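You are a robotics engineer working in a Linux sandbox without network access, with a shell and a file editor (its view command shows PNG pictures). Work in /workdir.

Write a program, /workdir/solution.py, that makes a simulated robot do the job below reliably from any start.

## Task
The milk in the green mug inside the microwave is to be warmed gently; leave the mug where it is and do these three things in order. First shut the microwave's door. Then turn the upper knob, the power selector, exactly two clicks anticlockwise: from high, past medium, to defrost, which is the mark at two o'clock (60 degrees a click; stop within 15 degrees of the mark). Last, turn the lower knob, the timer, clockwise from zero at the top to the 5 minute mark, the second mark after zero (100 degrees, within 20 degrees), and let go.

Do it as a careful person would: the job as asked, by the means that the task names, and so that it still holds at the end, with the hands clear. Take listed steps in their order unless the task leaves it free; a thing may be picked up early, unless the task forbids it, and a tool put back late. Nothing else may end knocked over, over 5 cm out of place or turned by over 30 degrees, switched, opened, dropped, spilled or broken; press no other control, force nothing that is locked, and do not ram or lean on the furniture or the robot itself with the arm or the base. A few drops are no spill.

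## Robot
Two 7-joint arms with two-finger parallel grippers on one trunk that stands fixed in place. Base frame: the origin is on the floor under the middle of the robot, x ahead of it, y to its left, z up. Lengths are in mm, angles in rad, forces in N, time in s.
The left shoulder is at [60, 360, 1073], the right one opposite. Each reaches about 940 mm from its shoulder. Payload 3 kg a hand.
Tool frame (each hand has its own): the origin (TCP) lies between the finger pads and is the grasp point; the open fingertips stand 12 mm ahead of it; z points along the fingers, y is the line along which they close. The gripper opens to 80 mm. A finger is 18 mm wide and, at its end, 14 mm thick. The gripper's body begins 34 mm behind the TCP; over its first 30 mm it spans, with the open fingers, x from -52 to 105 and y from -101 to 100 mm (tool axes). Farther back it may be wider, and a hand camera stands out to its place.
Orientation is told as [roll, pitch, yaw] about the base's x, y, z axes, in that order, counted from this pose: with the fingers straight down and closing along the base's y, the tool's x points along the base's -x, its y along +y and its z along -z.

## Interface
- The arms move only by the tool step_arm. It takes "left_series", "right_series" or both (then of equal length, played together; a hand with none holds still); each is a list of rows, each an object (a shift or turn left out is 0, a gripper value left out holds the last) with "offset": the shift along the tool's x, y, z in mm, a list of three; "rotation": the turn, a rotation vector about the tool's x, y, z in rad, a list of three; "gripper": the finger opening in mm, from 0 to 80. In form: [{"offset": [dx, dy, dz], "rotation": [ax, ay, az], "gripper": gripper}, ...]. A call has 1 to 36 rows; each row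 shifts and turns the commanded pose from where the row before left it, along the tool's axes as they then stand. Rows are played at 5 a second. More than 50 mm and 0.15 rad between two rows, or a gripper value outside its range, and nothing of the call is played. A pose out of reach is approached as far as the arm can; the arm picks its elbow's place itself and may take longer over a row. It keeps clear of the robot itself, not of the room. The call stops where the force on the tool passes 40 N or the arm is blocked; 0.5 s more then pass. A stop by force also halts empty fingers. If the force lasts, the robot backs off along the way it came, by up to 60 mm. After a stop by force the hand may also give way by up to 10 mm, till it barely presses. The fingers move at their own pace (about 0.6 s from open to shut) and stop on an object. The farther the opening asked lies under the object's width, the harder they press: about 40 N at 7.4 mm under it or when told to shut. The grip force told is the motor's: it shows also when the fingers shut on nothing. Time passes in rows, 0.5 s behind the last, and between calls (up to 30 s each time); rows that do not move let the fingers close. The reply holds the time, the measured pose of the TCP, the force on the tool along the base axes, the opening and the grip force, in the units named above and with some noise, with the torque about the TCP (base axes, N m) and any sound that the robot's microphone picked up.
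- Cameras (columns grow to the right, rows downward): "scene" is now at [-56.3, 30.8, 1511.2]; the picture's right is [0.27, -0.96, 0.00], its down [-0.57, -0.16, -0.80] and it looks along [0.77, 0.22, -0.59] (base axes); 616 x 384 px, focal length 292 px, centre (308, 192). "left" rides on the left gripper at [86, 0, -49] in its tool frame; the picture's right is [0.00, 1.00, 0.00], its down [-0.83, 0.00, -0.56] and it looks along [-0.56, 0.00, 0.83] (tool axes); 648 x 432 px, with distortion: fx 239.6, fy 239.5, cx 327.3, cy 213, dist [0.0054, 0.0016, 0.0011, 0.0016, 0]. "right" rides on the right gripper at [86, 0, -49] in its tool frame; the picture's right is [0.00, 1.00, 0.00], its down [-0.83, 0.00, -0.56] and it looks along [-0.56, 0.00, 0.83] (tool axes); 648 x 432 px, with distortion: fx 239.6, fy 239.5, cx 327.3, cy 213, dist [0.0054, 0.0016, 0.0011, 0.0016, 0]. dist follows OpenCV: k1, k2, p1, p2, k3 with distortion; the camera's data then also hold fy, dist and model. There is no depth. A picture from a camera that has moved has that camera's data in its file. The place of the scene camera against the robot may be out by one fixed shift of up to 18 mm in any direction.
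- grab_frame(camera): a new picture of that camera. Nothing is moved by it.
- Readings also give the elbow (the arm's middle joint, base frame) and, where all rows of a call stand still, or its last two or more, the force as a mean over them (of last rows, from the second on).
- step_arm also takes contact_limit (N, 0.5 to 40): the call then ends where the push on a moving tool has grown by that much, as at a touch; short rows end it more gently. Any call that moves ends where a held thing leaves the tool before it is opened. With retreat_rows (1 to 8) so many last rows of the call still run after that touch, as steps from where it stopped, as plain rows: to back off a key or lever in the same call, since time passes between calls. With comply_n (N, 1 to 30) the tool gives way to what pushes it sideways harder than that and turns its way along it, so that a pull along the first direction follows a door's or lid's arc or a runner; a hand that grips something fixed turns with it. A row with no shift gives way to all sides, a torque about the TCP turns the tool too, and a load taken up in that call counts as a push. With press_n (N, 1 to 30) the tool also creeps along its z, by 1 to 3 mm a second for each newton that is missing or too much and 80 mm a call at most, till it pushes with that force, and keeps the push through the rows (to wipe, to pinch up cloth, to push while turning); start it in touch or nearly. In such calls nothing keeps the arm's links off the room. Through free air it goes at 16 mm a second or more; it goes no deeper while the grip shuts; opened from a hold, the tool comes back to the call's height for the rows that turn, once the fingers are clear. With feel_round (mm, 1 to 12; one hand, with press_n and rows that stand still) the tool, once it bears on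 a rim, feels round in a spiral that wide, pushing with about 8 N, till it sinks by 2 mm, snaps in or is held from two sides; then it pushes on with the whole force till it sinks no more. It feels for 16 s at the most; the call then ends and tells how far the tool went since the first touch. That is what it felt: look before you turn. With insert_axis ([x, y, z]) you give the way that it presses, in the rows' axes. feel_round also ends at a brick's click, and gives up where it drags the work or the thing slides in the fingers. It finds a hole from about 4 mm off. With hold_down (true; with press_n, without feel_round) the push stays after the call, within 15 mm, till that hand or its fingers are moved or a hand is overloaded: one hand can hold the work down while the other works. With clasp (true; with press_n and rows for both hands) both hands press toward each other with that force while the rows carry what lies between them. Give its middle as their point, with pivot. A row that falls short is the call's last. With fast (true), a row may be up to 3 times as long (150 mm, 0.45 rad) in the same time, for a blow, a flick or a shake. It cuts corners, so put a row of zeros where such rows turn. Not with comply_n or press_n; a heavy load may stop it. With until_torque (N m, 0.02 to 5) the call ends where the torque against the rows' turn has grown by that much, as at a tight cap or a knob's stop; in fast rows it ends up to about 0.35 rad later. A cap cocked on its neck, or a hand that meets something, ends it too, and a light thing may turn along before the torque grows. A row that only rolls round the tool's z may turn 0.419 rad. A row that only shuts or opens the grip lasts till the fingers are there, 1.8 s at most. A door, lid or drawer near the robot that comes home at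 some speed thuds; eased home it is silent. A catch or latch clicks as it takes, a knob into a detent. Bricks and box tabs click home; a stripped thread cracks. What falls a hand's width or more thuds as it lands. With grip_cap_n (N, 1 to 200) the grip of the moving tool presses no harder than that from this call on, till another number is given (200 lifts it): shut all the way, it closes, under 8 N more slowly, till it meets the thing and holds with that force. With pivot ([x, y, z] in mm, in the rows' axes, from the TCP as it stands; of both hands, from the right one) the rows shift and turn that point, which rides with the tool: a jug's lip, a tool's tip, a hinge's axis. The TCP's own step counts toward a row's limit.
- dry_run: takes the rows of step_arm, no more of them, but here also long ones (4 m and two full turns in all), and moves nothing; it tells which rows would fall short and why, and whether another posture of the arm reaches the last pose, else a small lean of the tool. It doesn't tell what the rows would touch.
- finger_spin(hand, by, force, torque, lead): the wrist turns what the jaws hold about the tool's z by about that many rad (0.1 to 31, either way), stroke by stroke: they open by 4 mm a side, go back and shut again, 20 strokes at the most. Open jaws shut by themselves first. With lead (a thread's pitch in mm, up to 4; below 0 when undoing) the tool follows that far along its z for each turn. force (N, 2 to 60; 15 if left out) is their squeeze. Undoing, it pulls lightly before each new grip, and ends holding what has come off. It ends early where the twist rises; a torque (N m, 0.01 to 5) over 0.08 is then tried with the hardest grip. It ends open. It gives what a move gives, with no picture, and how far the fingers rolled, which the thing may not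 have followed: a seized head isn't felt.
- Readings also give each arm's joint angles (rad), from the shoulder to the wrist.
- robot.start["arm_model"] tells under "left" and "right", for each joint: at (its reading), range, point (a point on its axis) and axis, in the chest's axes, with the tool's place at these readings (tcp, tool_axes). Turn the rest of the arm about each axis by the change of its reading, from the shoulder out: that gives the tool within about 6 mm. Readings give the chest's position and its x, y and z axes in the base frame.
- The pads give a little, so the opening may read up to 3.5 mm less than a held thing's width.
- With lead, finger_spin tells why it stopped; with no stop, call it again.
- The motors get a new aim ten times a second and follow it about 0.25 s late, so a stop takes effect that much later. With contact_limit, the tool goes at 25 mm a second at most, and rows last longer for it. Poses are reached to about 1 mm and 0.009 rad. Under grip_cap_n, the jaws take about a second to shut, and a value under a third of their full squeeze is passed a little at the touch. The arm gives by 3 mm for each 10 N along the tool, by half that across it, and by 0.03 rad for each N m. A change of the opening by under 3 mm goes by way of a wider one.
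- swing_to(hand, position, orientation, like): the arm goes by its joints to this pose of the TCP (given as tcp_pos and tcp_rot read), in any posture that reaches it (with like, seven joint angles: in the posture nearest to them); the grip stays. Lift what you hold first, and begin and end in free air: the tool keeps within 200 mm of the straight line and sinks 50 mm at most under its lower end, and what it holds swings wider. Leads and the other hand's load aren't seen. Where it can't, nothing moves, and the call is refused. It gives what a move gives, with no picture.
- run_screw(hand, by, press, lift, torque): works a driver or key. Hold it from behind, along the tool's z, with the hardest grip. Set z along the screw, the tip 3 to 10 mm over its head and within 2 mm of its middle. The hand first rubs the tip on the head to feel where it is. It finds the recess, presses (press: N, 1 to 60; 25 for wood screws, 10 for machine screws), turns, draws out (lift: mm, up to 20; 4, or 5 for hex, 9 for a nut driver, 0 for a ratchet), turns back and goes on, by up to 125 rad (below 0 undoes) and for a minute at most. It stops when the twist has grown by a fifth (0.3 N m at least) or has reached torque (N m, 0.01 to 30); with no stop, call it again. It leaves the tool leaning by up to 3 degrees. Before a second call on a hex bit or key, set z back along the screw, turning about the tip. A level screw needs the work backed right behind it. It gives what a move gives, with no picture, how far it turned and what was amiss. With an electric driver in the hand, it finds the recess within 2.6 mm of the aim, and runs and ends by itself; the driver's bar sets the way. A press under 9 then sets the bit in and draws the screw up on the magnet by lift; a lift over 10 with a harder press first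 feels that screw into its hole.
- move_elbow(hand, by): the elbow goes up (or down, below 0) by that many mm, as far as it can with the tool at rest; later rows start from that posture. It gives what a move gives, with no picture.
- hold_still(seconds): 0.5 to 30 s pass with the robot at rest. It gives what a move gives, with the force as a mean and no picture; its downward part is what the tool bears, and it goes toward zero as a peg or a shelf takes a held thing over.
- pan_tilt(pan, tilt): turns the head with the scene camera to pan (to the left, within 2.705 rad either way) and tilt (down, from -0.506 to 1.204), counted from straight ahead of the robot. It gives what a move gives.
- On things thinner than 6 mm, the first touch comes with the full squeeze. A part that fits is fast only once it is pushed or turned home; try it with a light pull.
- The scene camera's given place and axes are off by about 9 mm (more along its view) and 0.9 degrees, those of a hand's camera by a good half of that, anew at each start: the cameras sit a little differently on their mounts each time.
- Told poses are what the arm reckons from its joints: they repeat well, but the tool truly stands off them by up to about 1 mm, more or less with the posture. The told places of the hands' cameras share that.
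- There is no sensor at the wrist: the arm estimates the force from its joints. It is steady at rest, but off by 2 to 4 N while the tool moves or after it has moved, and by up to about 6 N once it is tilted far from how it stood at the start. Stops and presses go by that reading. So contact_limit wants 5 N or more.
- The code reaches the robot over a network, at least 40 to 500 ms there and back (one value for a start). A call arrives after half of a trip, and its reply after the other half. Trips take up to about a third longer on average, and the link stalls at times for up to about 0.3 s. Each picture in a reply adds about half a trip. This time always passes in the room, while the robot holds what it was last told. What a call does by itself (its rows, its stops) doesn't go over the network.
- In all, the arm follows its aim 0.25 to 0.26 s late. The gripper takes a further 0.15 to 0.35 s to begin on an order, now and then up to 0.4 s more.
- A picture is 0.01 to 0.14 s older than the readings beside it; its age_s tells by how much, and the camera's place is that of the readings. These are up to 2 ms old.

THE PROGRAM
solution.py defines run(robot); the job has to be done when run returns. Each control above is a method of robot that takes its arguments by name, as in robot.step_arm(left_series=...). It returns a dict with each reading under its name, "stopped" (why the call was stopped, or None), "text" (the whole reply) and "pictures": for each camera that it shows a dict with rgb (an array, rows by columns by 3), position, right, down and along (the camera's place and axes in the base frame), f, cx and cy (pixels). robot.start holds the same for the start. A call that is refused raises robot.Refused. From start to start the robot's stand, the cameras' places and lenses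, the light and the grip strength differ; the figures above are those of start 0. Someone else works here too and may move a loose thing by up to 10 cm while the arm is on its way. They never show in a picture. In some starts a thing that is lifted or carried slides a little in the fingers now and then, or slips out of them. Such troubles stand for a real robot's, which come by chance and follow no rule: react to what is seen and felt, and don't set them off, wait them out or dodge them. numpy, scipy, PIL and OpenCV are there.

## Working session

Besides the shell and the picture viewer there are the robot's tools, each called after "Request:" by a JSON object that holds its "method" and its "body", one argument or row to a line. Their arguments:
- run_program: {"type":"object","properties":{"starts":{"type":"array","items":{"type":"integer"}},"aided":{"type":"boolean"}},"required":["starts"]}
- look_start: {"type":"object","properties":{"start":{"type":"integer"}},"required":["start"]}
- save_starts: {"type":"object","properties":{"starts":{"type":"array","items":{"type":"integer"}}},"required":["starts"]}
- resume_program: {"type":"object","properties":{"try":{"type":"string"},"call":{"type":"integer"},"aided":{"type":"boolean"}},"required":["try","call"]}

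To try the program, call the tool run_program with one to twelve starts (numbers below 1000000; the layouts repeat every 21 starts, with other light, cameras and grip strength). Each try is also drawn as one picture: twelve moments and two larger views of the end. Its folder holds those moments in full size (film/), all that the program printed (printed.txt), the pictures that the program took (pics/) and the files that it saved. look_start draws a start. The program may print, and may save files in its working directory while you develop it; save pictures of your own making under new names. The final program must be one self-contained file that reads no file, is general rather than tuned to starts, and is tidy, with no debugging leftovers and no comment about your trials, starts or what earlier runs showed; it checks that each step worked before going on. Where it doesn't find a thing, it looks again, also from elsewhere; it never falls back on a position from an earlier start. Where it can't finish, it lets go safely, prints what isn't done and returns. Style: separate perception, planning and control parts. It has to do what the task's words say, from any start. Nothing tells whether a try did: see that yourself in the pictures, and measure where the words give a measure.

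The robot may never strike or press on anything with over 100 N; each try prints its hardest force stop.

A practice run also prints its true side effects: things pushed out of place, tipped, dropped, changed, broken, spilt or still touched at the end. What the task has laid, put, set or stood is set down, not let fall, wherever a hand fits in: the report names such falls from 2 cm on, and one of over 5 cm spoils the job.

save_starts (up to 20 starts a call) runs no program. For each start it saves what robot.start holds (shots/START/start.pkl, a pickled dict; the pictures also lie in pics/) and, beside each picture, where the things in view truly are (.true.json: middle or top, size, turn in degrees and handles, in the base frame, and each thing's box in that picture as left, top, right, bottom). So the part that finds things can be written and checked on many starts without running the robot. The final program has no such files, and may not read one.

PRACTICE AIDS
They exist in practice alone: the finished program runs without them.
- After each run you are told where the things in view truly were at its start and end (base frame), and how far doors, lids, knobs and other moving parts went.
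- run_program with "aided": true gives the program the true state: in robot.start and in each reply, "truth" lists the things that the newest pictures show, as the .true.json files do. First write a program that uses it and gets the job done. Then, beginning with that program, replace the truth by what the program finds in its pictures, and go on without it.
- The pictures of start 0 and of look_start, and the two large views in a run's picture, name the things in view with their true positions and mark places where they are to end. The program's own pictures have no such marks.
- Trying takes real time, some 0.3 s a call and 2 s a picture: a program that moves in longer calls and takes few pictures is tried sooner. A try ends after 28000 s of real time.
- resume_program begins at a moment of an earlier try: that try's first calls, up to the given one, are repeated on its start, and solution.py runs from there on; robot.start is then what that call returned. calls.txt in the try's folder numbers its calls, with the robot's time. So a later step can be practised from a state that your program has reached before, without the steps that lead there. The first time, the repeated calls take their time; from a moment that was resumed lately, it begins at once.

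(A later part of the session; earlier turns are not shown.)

Request:
{"method": "run_program", "body": {
  "starts": [1001,1002,1003,1004,1005,1006,1007,1008,1009,1010,1011,1012]
}}

```text
start 1001: the program ran to its end; ended at 141 s after 67 calls; force stops 0; side effects: none; picture: runs/013_start1001/film.png
truly, at the start (base frame, mm): microwave door middle [565.0, 156.0, 991.0], turned to 70.0 degrees (shut 0.0, open 100.0); microwave power dial middle [708.0, -173.0, 1044.0], turned to 180.0 degrees (shut 0.0, open 180.0); microwave timer dial middle [708.0, -173.0, 947.0], turned to 0.0 degrees (shut 0.0, open 300.0); mug middle [902.0, 30.0, 949.0], turned -90.0 degrees; microwave turntable middle [902.0, 48.0, 898.0], turned to 0.0 degrees (shut 0.0, open 90.0); teaspoon middle [620.0, 450.0, 917.0], turned -80.0 degrees
truly, at the end (base frame, mm): microwave door middle [736.0, 56.0, 991.0], turned to -0.0 degrees (shut 0.0, open 100.0); microwave power dial middle [708.0, -173.0, 1044.0], turned to 60.3 degrees (shut 0.0, open 180.0); microwave timer dial middle [708.0, -173.0, 947.0], turned to 103.3 degrees (shut 0.0, open 300.0); mug middle [917.0, 38.0, 949.0], turned -31.0 degrees; microwave turntable middle [902.0, 48.0, 898.0], turned to 778.8 degrees (shut 0.0, open 90.0); teaspoon middle [620.0, 450.0, 917.0], turned -80.0 degrees
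truly, parts that move: microwave door turns from 0 (shut) to 100 (open) degrees: 70 at the start, -0 to 70 on the way, -0 at the end; microwave power dial turns from 0 (shut) to 180 (open) degrees: 180 at the start, 60.2 to 180 on the way, 60.3 at the end; microwave timer dial turns from 0 (shut) to 300 (open) degrees: 0 at the start, 0 to 104.2 on the way, 103.3 at the end; microwave turntable turns from 0 (shut) to 90 (open) degrees: 0 at the start, 0 to 778.8 on the way, 778.8 at the end
The power selector stands at 60 degrees.
The timer stands at 103 degrees.
Done: the door is shut, the power is on defrost and the timer is at five minutes.

start 1002: the program ran to its end; ended at 144 s after 67 calls; force stops 0; side effects: none; picture: runs/013_start1002/film.png
truly, at the start (base frame, mm): microwave door middle [565.0, 156.0, 991.0], turned to 70.0 degrees (shut 0.0, open 100.0); microwave power dial middle [708.0, -173.0, 1044.0], turned to 180.0 degrees (shut 0.0, open 180.0); microwave timer dial middle [708.0, -173.0, 947.0], turned to 0.0 degrees (shut 0.0, open 300.0); teaspoon middle [620.0, 450.0, 917.0], turned -80.0 degrees
truly, at the end (base frame, mm): microwave door middle [736.0, 56.0, 991.0], turned to -0.0 degrees (shut 0.0, open 100.0); microwave power dial middle [708.0, -173.0, 1044.0], turned to 59.6 degrees (shut 0.0, open 180.0); microwave timer dial middle [708.0, -173.0, 947.0], turned to 101.5 degrees (shut 0.0, open 300.0); mug middle [919.0, 43.0, 949.0], turned -15.0 degrees; microwave turntable middle [902.0, 48.0, 898.0], turned to 794.7 degrees (shut 0.0, open 90.0); teaspoon middle [620.0, 450.0, 917.0], turned -80.0 degrees
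truly, parts that move: microwave door turns from 0 (shut) to 100 (open) degrees: 70 at the start, -0 to 70 on the way, -0 at the end; microwave power dial turns from 0 (shut) to 180 (open) degrees: 180 at the start, 59.6 to 180 on the way, 59.6 at the end; microwave timer dial turns from 0 (shut) to 300 (open) degrees: 0 at the start, 0 to 102.3 on the way, 101.5 at the end; microwave turntable turns from 0 (shut) to 90 (open) degrees: 0 at the start, 0 to 794.7 on the way, 794.7 at the end
The power selector stands at 60 degrees.
The timer stands at 100 degrees.
Done: the door is shut, the power is on defrost and the timer is at five minutes.

start 1003: the program ran to its end; ended at 132 s after 67 calls; force stops 0; side effects: none; picture: runs/013_start1003/film.png
truly, at the start (base frame, mm): microwave door middle [615.0, 156.0, 991.0], turned to 70.0 degrees (shut 0.0, open 100.0); microwave power dial middle [758.0, -173.0, 1044.0], turned to 180.0 degrees (shut 0.0, open 180.0); microwave timer dial middle [758.0, -173.0, 947.0], turned to 0.0 degrees (shut 0.0, open 300.0); teaspoon middle [670.0, 450.0, 917.0], turned -80.0 degrees
truly, at the end (base frame, mm): microwave door middle [786.0, 56.0, 991.0], turned to -0.0 degrees (shut 0.0, open 100.0); microwave power dial middle [758.0, -173.0, 1044.0], turned to 59.5 degrees (shut 0.0, open 180.0); microwave timer dial middle [758.0, -173.0, 947.0], turned to 100.2 degrees (shut 0.0, open 300.0); mug middle [948.0, 30.0, 949.0], turned -101.0 degrees; microwave turntable middle [952.0, 48.0, 898.0], turned to 709.2 degrees (shut 0.0, open 90.0)
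truly, parts that move: microwave door turns from 0 (shut) to 100 (open) degrees: 70 at the start, -0 to 70 on the way, -0 at the end; microwave power dial turns from 0 (shut) to 180 (open) degrees: 180 at the start, 59.5 to 180 on the way, 59.5 at the end; microwave timer dial turns from 0 (shut) to 300 (open) degrees: 0 at the start, 0 to 101 on the way, 100.2 at the end; microwave turntable turns from 0 (shut) to 90 (open) degrees: 0 at the start, 0 to 709.2 on the way, 709.2 at the end
The power selector stands at 59 degrees.
The timer stands at 100 degrees.
Done: the door is shut, the power is on defrost and the timer is at five minutes.

start 1004: the program ran to its end; ended at 150 s after 67 calls; force stops 0; side effects: none; picture: runs/013_start1004/film.png
truly, at the start (base frame, mm): microwave door middle [565.0, 156.0, 991.0], turned to 70.0 degrees (shut 0.0, open 100.0); microwave power dial middle [708.0, -173.0, 1044.0], turned to 180.0 degrees (shut 0.0, open 180.0); microwave timer dial middle [708.0, -173.0, 947.0], turned to 0.0 degrees (shut 0.0, open 300.0); teaspoon middle [620.0, 450.0, 917.0], turned -80.0 degrees; mug middle [902.0, 30.0, 949.0], turned -90.0 degrees; kettle switch middle [863.0, 413.0, 948.0], turned to 0.0 degrees (shut 0.0, open 14.0); kettle lid middle [961.0, 465.0, 1125.0], turned to -0.0 degrees (shut 0.0, open 82.0); microwave turntable middle [902.0, 48.0, 898.0], turned to 0.0 degrees (shut 0.0, open 90.0)
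truly, at the end (base frame, mm): microwave door middle [736.0, 56.0, 991.0], turned to -0.0 degrees (shut 0.0, open 100.0); microwave power dial middle [708.0, -173.0, 1044.0], turned to 59.6 degrees (shut 0.0, open 180.0); microwave timer dial middle [708.0, -173.0, 947.0], turned to 100.4 degrees (shut 0.0, open 300.0); mug middle [916.0, 58.0, 949.0], turned 35.0 degrees; microwave turntable middle [902.0, 48.0, 898.0], turned to 845.2 degrees (shut 0.0, open 90.0); teaspoon middle [620.0, 450.0, 917.0], turned -80.0 degrees
truly, parts that move: microwave door turns from 0 (shut) to 100 (open) degrees: 70 at the start, -0 to 70 on the way, -0 at the end; microwave power dial turns from 0 (shut) to 180 (open) degrees: 180 at the start, 59.6 to 180 on the way, 59.6 at the end; microwave timer dial turns from 0 (shut) to 300 (open) degrees: 0 at the start, 0 to 101.2 on the way, 100.4 at the end; kettle switch turns from 0 (shut) to 14 (open) degrees: 0 at the start, 0 to 0 on the way, 0 at the end; kettle lid turns from 0 (shut) to 82 (open) degrees: -0 at the start, -0 to -0 on the way, -0 at the end; microwave turntable turns from 0 (shut) to 90 (open) degrees: 0 at the start, 0 to 845.2 on the way, 845.2 at the end
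The power selector stands at 60 degrees.
The timer stands at 100 degrees.
Done: the door is shut, the power is on defrost and the timer is at five minutes.

start 1005: the program ran to its end; ended at 130 s after 67 calls; force stops 0; side effects: none; picture: runs/013_start1005/film.png
truly, at the start (base frame, mm): microwave door middle [615.0, 156.0, 991.0], turned to 70.0 degrees (shut 0.0, open 100.0); microwave power dial middle [758.0, -174.0, 1044.0], turned to 180.0 degrees (shut 0.0, open 180.0); microwave timer dial middle [758.0, -174.0, 947.0], turned to 0.0 degrees (shut 0.0, open 300.0); teaspoon middle [670.0, 450.0, 917.0], turned -80.0 degrees
truly, at the end (base frame, mm): microwave door middle [786.0, 56.0, 991.0], turned to -0.0 degrees (shut 0.0, open 100.0); microwave power dial middle [758.0, -174.0, 1044.0], turned to 59.4 degrees (shut 0.0, open 180.0); microwave timer dial middle [758.0, -174.0, 947.0], turned to 100.5 degrees (shut 0.0, open 300.0); mug middle [946.0, 30.0, 949.0], turned -109.0 degrees; microwave turntable middle [952.0, 47.0, 898.0], turned to 700.6 degrees (shut 0.0, open 90.0)
truly, parts that move: microwave door turns from 0 (shut) to 100 (open) degrees: 70 at the start, -0 to 70 on the way, -0 at the end; microwave power dial turns from 0 (shut) to 180 (open) degrees: 180 at the start, 59.2 to 180 on the way, 59.4 at the end; microwave timer dial turns from 0 (shut) to 300 (open) degrees: 0 at the start, 0 to 101.3 on the way, 100.5 at the end; microwave turntable turns from 0 (shut) to 90 (open) degrees: 0 at the start, 0 to 700.6 on the way, 700.6 at the end
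The power selector stands at 59 degrees.
The timer stands at 99 degrees.
Done: the door is shut, the power is on defrost and the timer is at five minutes.

start 1006: the program ran to its end; ended at 142 s after 67 calls; force stops 0; side effects: none; picture: runs/013_start1006/film.png
truly, at the start (base frame, mm): microwave door middle [565.0, 156.0, 991.0], turned to 70.0 degrees (shut 0.0, open 100.0); microwave power dial middle [708.0, -173.0, 1044.0], turned to 180.0 degrees (shut 0.0, open 180.0); microwave timer dial middle [708.0, -173.0, 947.0], turned to 0.0 degrees (shut 0.0, open 300.0); teaspoon middle [620.0, 450.0, 917.0], turned -80.0 degrees; mug middle [902.0, 30.0, 949.0], turned -90.0 degrees; kettle switch middle [863.0, 413.0, 948.0], turned to 0.0 degrees (shut 0.0, open 14.0)
truly, at the end (base frame, mm): microwave door middle [736.0, 56.0, 991.0], turned to -0.0 degrees (shut 0.0, open 100.0); microwave power dial middle [708.0, -173.0, 1044.0], turned to 60.5 degrees (shut 0.0, open 180.0); microwave timer dial middle [708.0, -173.0, 947.0], turned to 101.0 degrees (shut 0.0, open 300.0); mug middle [918.0, 42.0, 949.0], turned -19.0 degrees; microwave turntable middle [902.0, 48.0, 898.0], turned to 791.4 degrees (shut 0.0, open 90.0); teaspoon middle [620.0, 450.0, 917.0], turned -80.0 degrees
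truly, parts that move: microwave door turns from 0 (shut) to 100 (open) degrees: 70 at the start, -0 to 70 on the way, -0 at the end; microwave power dial turns from 0 (shut) to 180 (open) degrees: 180 at the start, 60.5 to 180 on the way, 60.5 at the end; microwave timer dial turns from 0 (shut) to 300 (open) degrees: 0 at the start, 0 to 101.7 on the way, 101 at the end; kettle switch turns from 0 (shut) to 14 (open) degrees: 0 at the start, 0 to 0 on the way, 0 at the end; microwave turntable turns from 0 (shut) to 90 (open) degrees: 0 at the start, 0 to 791.4 on the way, 791.4 at the end
The power selector stands at 60 degrees.
The timer stands at 100 degrees.
Done: the door is shut, the power is on defrost and the timer is at five minutes.

start 1007: the program ran to its end; ended at 154 s after 67 calls; force stops 0; side effects: none; picture: runs/013_start1007/film.png
truly, at the start (base frame, mm): microwave door middle [565.0, 156.0, 991.0], turned to 70.0 degrees (shut 0.0, open 100.0); microwave power dial middle [708.0, -174.0, 1044.0], turned to 180.0 degrees (shut 0.0, open 180.0); microwave timer dial middle [708.0, -174.0, 947.0], turned to 0.0 degrees (shut 0.0, open 300.0); teaspoon middle [620.0, 450.0, 917.0], turned -80.0 degrees
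truly, at the end (base frame, mm): microwave door middle [736.0, 56.0, 991.0], turned to -0.0 degrees (shut 0.0, open 100.0); microwave power dial middle [708.0, -174.0, 1044.0], turned to 59.4 degrees (shut 0.0, open 180.0); microwave timer dial middle [708.0, -174.0, 947.0], turned to 100.9 degrees (shut 0.0, open 300.0); mug middle [918.0, 54.0, 949.0], turned 20.0 degrees; microwave turntable middle [902.0, 47.0, 898.0], turned to 830.3 degrees (shut 0.0, open 90.0); teaspoon middle [620.0, 450.0, 917.0], turned -80.0 degrees
truly, parts that move: microwave door turns from 0 (shut) to 100 (open) degrees: 70 at the start, -0 to 70 on the way, -0 at the end; microwave power dial turns from 0 (shut) to 180 (open) degrees: 180 at the start, 59.2 to 180 on the way, 59.4 at the end; microwave timer dial turns from 0 (shut) to 300 (open) degrees: 0 at the start, 0 to 101.8 on the way, 100.9 at the end; microwave turntable turns from 0 (shut) to 90 (open) degrees: 0 at the start, 0 to 830.3 on the way, 830.3 at the end
The power selector stands at 59 degrees.
The timer stands at 101 degrees.
Done: the door is shut, the power is on defrost and the timer is at five minutes.

start 1008: the program ran to its end; ended at 140 s after 67 calls; force stops 0; side effects: none; picture: runs/013_start1008/film.png
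truly, at the start (base frame, mm): microwave door middle [565.0, 156.0, 991.0], turned to 70.0 degrees (shut 0.0, open 100.0); microwave power dial middle [708.0, -173.0, 1044.0], turned to 180.0 degrees (shut 0.0, open 180.0); microwave timer dial middle [708.0, -173.0, 947.0], turned to 0.0 degrees (shut 0.0, open 300.0)
truly, at the end (base frame, mm): microwave door middle [736.0, 56.0, 991.0], turned to -0.0 degrees (shut 0.0, open 100.0); microwave power dial middle [708.0, -173.0, 1044.0], turned to 60.1 degrees (shut 0.0, open 180.0); microwave timer dial middle [708.0, -173.0, 947.0], turned to 101.6 degrees (shut 0.0, open 300.0); mug middle [919.0, 46.0, 949.0], turned -3.0 degrees; microwave turntable middle [902.0, 48.0, 898.0], turned to 806.5 degrees (shut 0.0, open 90.0); teaspoon middle [620.0, 450.0, 917.0], turned -80.0 degrees
truly, parts that move: microwave door turns from 0 (shut) to 100 (open) degrees: 70 at the start, -0 to 70 on the way, -0 at the end; microwave power dial turns from 0 (shut) to 180 (open) degrees: 180 at the start, 60.1 to 180 on the way, 60.1 at the end; microwave timer dial turns from 0 (shut) to 300 (open) degrees: 0 at the start, 0 to 102.4 on the way, 101.6 at the end; microwave turntable turns from 0 (shut) to 90 (open) degrees: 0 at the start, 0 to 806.5 on the way, 806.5 at the end
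The power selector stands at 60 degrees.
The timer stands at 101 degrees.
Done: the door is shut, the power is on defrost and the timer is at five minutes.

start 1009: the program ran to its end; ended at 131 s after 67 calls; force stops 0; side effects: none; picture: runs/013_start1009/film.png
truly, at the start (base frame, mm): microwave door middle [615.0, 156.0, 991.0], turned to 70.0 degrees (shut 0.0, open 100.0); microwave power dial middle [758.0, -173.0, 1044.0], turned to 180.0 degrees (shut 0.0, open 180.0); microwave timer dial middle [758.0, -173.0, 947.0], turned to 0.0 degrees (shut 0.0, open 300.0)
truly, at the end (base frame, mm): microwave door middle [786.0, 56.0, 991.0], turned to -0.0 degrees (shut 0.0, open 100.0); microwave power dial middle [758.0, -173.0, 1044.0], turned to 59.6 degrees (shut 0.0, open 180.0); microwave timer dial middle [758.0, -173.0, 947.0], turned to 101.7 degrees (shut 0.0, open 300.0); mug middle [955.0, 30.0, 949.0], turned -79.0 degrees; microwave turntable middle [952.0, 48.0, 898.0], turned to 730.6 degrees (shut 0.0, open 90.0)
truly, parts that move: microwave door turns from 0 (shut) to 100 (open) degrees: 70 at the start, -0 to 70 on the way, -0 at the end; microwave power dial turns from 0 (shut) to 180 (open) degrees: 180 at the start, 59.6 to 180 on the way, 59.6 at the end; microwave timer dial turns from 0 (shut) to 300 (open) degrees: 0 at the start, 0 to 102.5 on the way, 101.7 at the end; microwave turntable turns from 0 (shut) to 90 (open) degrees: 0 at the start, 0 to 730.6 on the way, 730.6 at the end
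The power selector stands at 60 degrees.
The timer stands at 101 degrees.
Done: the door is shut, the power is on defrost and the timer is at five minutes.

start 1010: the program ran to its end; ended at 151 s after 67 calls; force stops 0; side effects: none; picture: runs/013_start1010/film.png
truly, at the start (base frame, mm): microwave door middle [565.0, 156.0, 991.0], turned to 70.0 degrees (shut 0.0, open 100.0); microwave power dial middle [708.0, -173.0, 1044.0], turned to 180.0 degrees (shut 0.0, open 180.0); microwave timer dial middle [708.0, -173.0, 947.0], turned to 0.0 degrees (shut 0.0, open 300.0); teaspoon middle [620.0, 450.0, 917.0], turned -80.0 degrees
truly, at the end (base frame, mm): microwave door middle [736.0, 56.0, 991.0], turned to -0.0 degrees (shut 0.0, open 100.0); microwave power dial middle [708.0, -173.0, 1044.0], turned to 60.2 degrees (shut 0.0, open 180.0); microwave timer dial middle [708.0, -173.0, 947.0], turned to 103.5 degrees (shut 0.0, open 300.0); mug middle [911.0, 63.0, 949.0], turned 60.0 degrees; microwave turntable middle [902.0, 48.0, 898.0], turned to 869.6 degrees (shut 0.0, open 90.0); teaspoon middle [620.0, 450.0, 917.0], turned -80.0 degrees
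truly, parts that move: microwave door turns from 0 (shut) to 100 (open) degrees: 70 at the start, -0 to 70 on the way, -0 at the end; microwave power dial turns from 0 (shut) to 180 (open) degrees: 180 at the start, 60.2 to 180 on the way, 60.2 at the end; microwave timer dial turns from 0 (shut) to 300 (open) degrees: 0 at the start, 0 to 104.4 on the way, 103.5 at the end; microwave turntable turns from 0 (shut) to 90 (open) degrees: 0 at the start, 0 to 869.6 on the way, 869.6 at the end
The power selector stands at 60 degrees.
The timer stands at 103 degrees.
Done: the door is shut, the power is on defrost and the timer is at five minutes.

start 1011: the program ran to its end; ended at 140 s after 67 calls; force stops 0; side effects: none; picture: runs/013_start1011/film.png
truly, at the start (base frame, mm): microwave door middle [565.0, 156.0, 991.0], turned to 70.0 degrees (shut 0.0, open 100.0); microwave power dial middle [708.0, -173.0, 1044.0], turned to 180.0 degrees (shut 0.0, open 180.0); microwave timer dial middle [708.0, -173.0, 947.0], turned to 0.0 degrees (shut 0.0, open 300.0); teaspoon middle [620.0, 450.0, 917.0], turned -80.0 degrees
truly, at the end (base frame, mm): microwave door middle [736.0, 56.0, 991.0], turned to -0.0 degrees (shut 0.0, open 100.0); microwave power dial middle [708.0, -173.0, 1044.0], turned to 59.9 degrees (shut 0.0, open 180.0); microwave timer dial middle [708.0, -173.0, 947.0], turned to 100.4 degrees (shut 0.0, open 300.0); mug middle [919.0, 45.0, 949.0], turned -9.0 degrees; microwave turntable middle [902.0, 48.0, 898.0], turned to 801.3 degrees (shut 0.0, open 90.0); teaspoon middle [620.0, 450.0, 917.0], turned -80.0 degrees
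truly, parts that move: microwave door turns from 0 (shut) to 100 (open) degrees: 70 at the start, -0 to 70 on the way, -0 at the end; microwave power dial turns from 0 (shut) to 180 (open) degrees: 180 at the start, 59.9 to 180 on the way, 59.9 at the end; microwave timer dial turns from 0 (shut) to 300 (open) degrees: 0 at the start, 0 to 101.3 on the way, 100.4 at the end; microwave turntable turns from 0 (shut) to 90 (open) degrees: 0 at the start, 0 to 801.3 on the way, 801.3 at the end
The power selector stands at 60 degrees.
The timer stands at 100 degrees.
Done: the door is shut, the power is on defrost and the timer is at five minutes.

start 1012: the program ran to its end; ended at 141 s after 67 calls; force stops 0; side effects: none; picture: runs/013_start1012/film.png
truly, at the start (base frame, mm): microwave door middle [615.0, 156.0, 991.0], turned to 70.0 degrees (shut 0.0, open 100.0); microwave power dial middle [758.0, -173.0, 1044.0], turned to 180.0 degrees (shut 0.0, open 180.0); microwave timer dial middle [758.0, -173.0, 947.0], turned to 0.0 degrees (shut 0.0, open 300.0)
truly, at the end (base frame, mm): microwave door middle [786.0, 56.0, 991.0], turned to -0.0 degrees (shut 0.0, open 100.0); microwave power dial middle [758.0, -173.0, 1044.0], turned to 59.4 degrees (shut 0.0, open 180.0); microwave timer dial middle [758.0, -173.0, 947.0], turned to 101.4 degrees (shut 0.0, open 300.0); mug middle [966.0, 37.0, 949.0], turned -37.0 degrees; microwave turntable middle [952.0, 48.0, 898.0], turned to 772.6 degrees (shut 0.0, open 90.0)
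truly, parts that move: microwave door turns from 0 (shut) to 100 (open) degrees: 70 at the start, -0 to 70 on the way, -0 at the end; microwave power dial turns from 0 (shut) to 180 (open) degrees: 180 at the start, 59.2 to 180 on the way, 59.4 at the end; microwave timer dial turns from 0 (shut) to 300 (open) degrees: 0 at the start, 0 to 102.1 on the way, 101.4 at the end; microwave turntable turns from 0 (shut) to 90 (open) degrees: 0 at the start, 0 to 772.6 on the way, 772.6 at the end
The power selector stands at 59 degrees.
The timer stands at 101 degrees.
Done: the door is shut, the power is on defrost and the timer is at five minutes.
```

```bash
cd /workdir && md5sum solution.py dev/sol.py && wc -l solution.py && ls runs | tail -15 && grep -nE "open\(|pickle|truth|np\.load|imread" solution.py
```

```text
7ab454f878249456fe5055bd125d2990  solution.py
7ab454f878249456fe5055bd125d2990  dev/sol.py
755 solution.py
011_start213
012_start220
012_start221
013_start1001
013_start1002
013_start1003
013_start1004
013_start1005
013_start1006
013_start1007
013_start1008
013_start1009
013_start1010
013_start1011
013_start1012
```

```bash
cd /workdir && for d in runs/*start10{01,02,03,04,05,06,07,08,09,10,11,12}; do echo "== $d"; cat $d/printed.txt | tail -6; done; ls runs/013_start1003
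```

```text
== runs/013_start1001
The power selector stands at 60 degrees.
The timer stands at 103 degrees.
Done: the door is shut, the power is on defrost and the timer is at five minutes.
== runs/013_start1002
The power selector stands at 60 degrees.
The timer stands at 100 degrees.
Done: the door is shut, the power is on defrost and the timer is at five minutes.
== runs/013_start1003
The power selector stands at 59 degrees.
The timer stands at 100 degrees.
Done: the door is shut, the power is on defrost and the timer is at five minutes.
== runs/013_start1004
The power selector stands at 60 degrees.
The timer stands at 100 degrees.
Done: the door is shut, the power is on defrost and the timer is at five minutes.
== runs/013_start1005
The power selector stands at 59 degrees.
The timer stands at 99 degrees.
Done: the door is shut, the power is on defrost and the timer is at five minutes.
== runs/013_start1006
The power selector stands at 60 degrees.
The timer stands at 100 degrees.
Done: the door is shut, the power is on defrost and the timer is at five minutes.
== runs/013_start1007
The power selector stands at 59 degrees.
The timer stands at 101 degrees.
Done: the door is shut, the power is on defrost and the timer is at five minutes.
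== runs/013_start1008
The power selector stands at 60 degrees.
The timer stands at 101 degrees.
Done: the door is shut, the power is on defrost and the timer is at five minutes.
== runs/013_start1009
The power selector stands at 60 degrees.
The timer stands at 101 degrees.
Done: the door is shut, the power is on defrost and the timer is at five minutes.
== runs/013_start1010
The power selector stands at 60 degrees.
The timer stands at 103 degrees.
Done: the door is shut, the power is on defrost and the timer is at five minutes.
== runs/013_start1011
The power selector stands at 60 degrees.
The timer stands at 100 degrees.
Done: the door is shut, the power is on defrost and the timer is at five minutes.
== runs/013_start1012
The power selector stands at 59 degrees.
The timer stands at 101 degrees.
Done: the door is shut, the power is on defrost and the timer is at five minutes.
calls.txt
film
film.png
pics
printed.txt
solution.py
```

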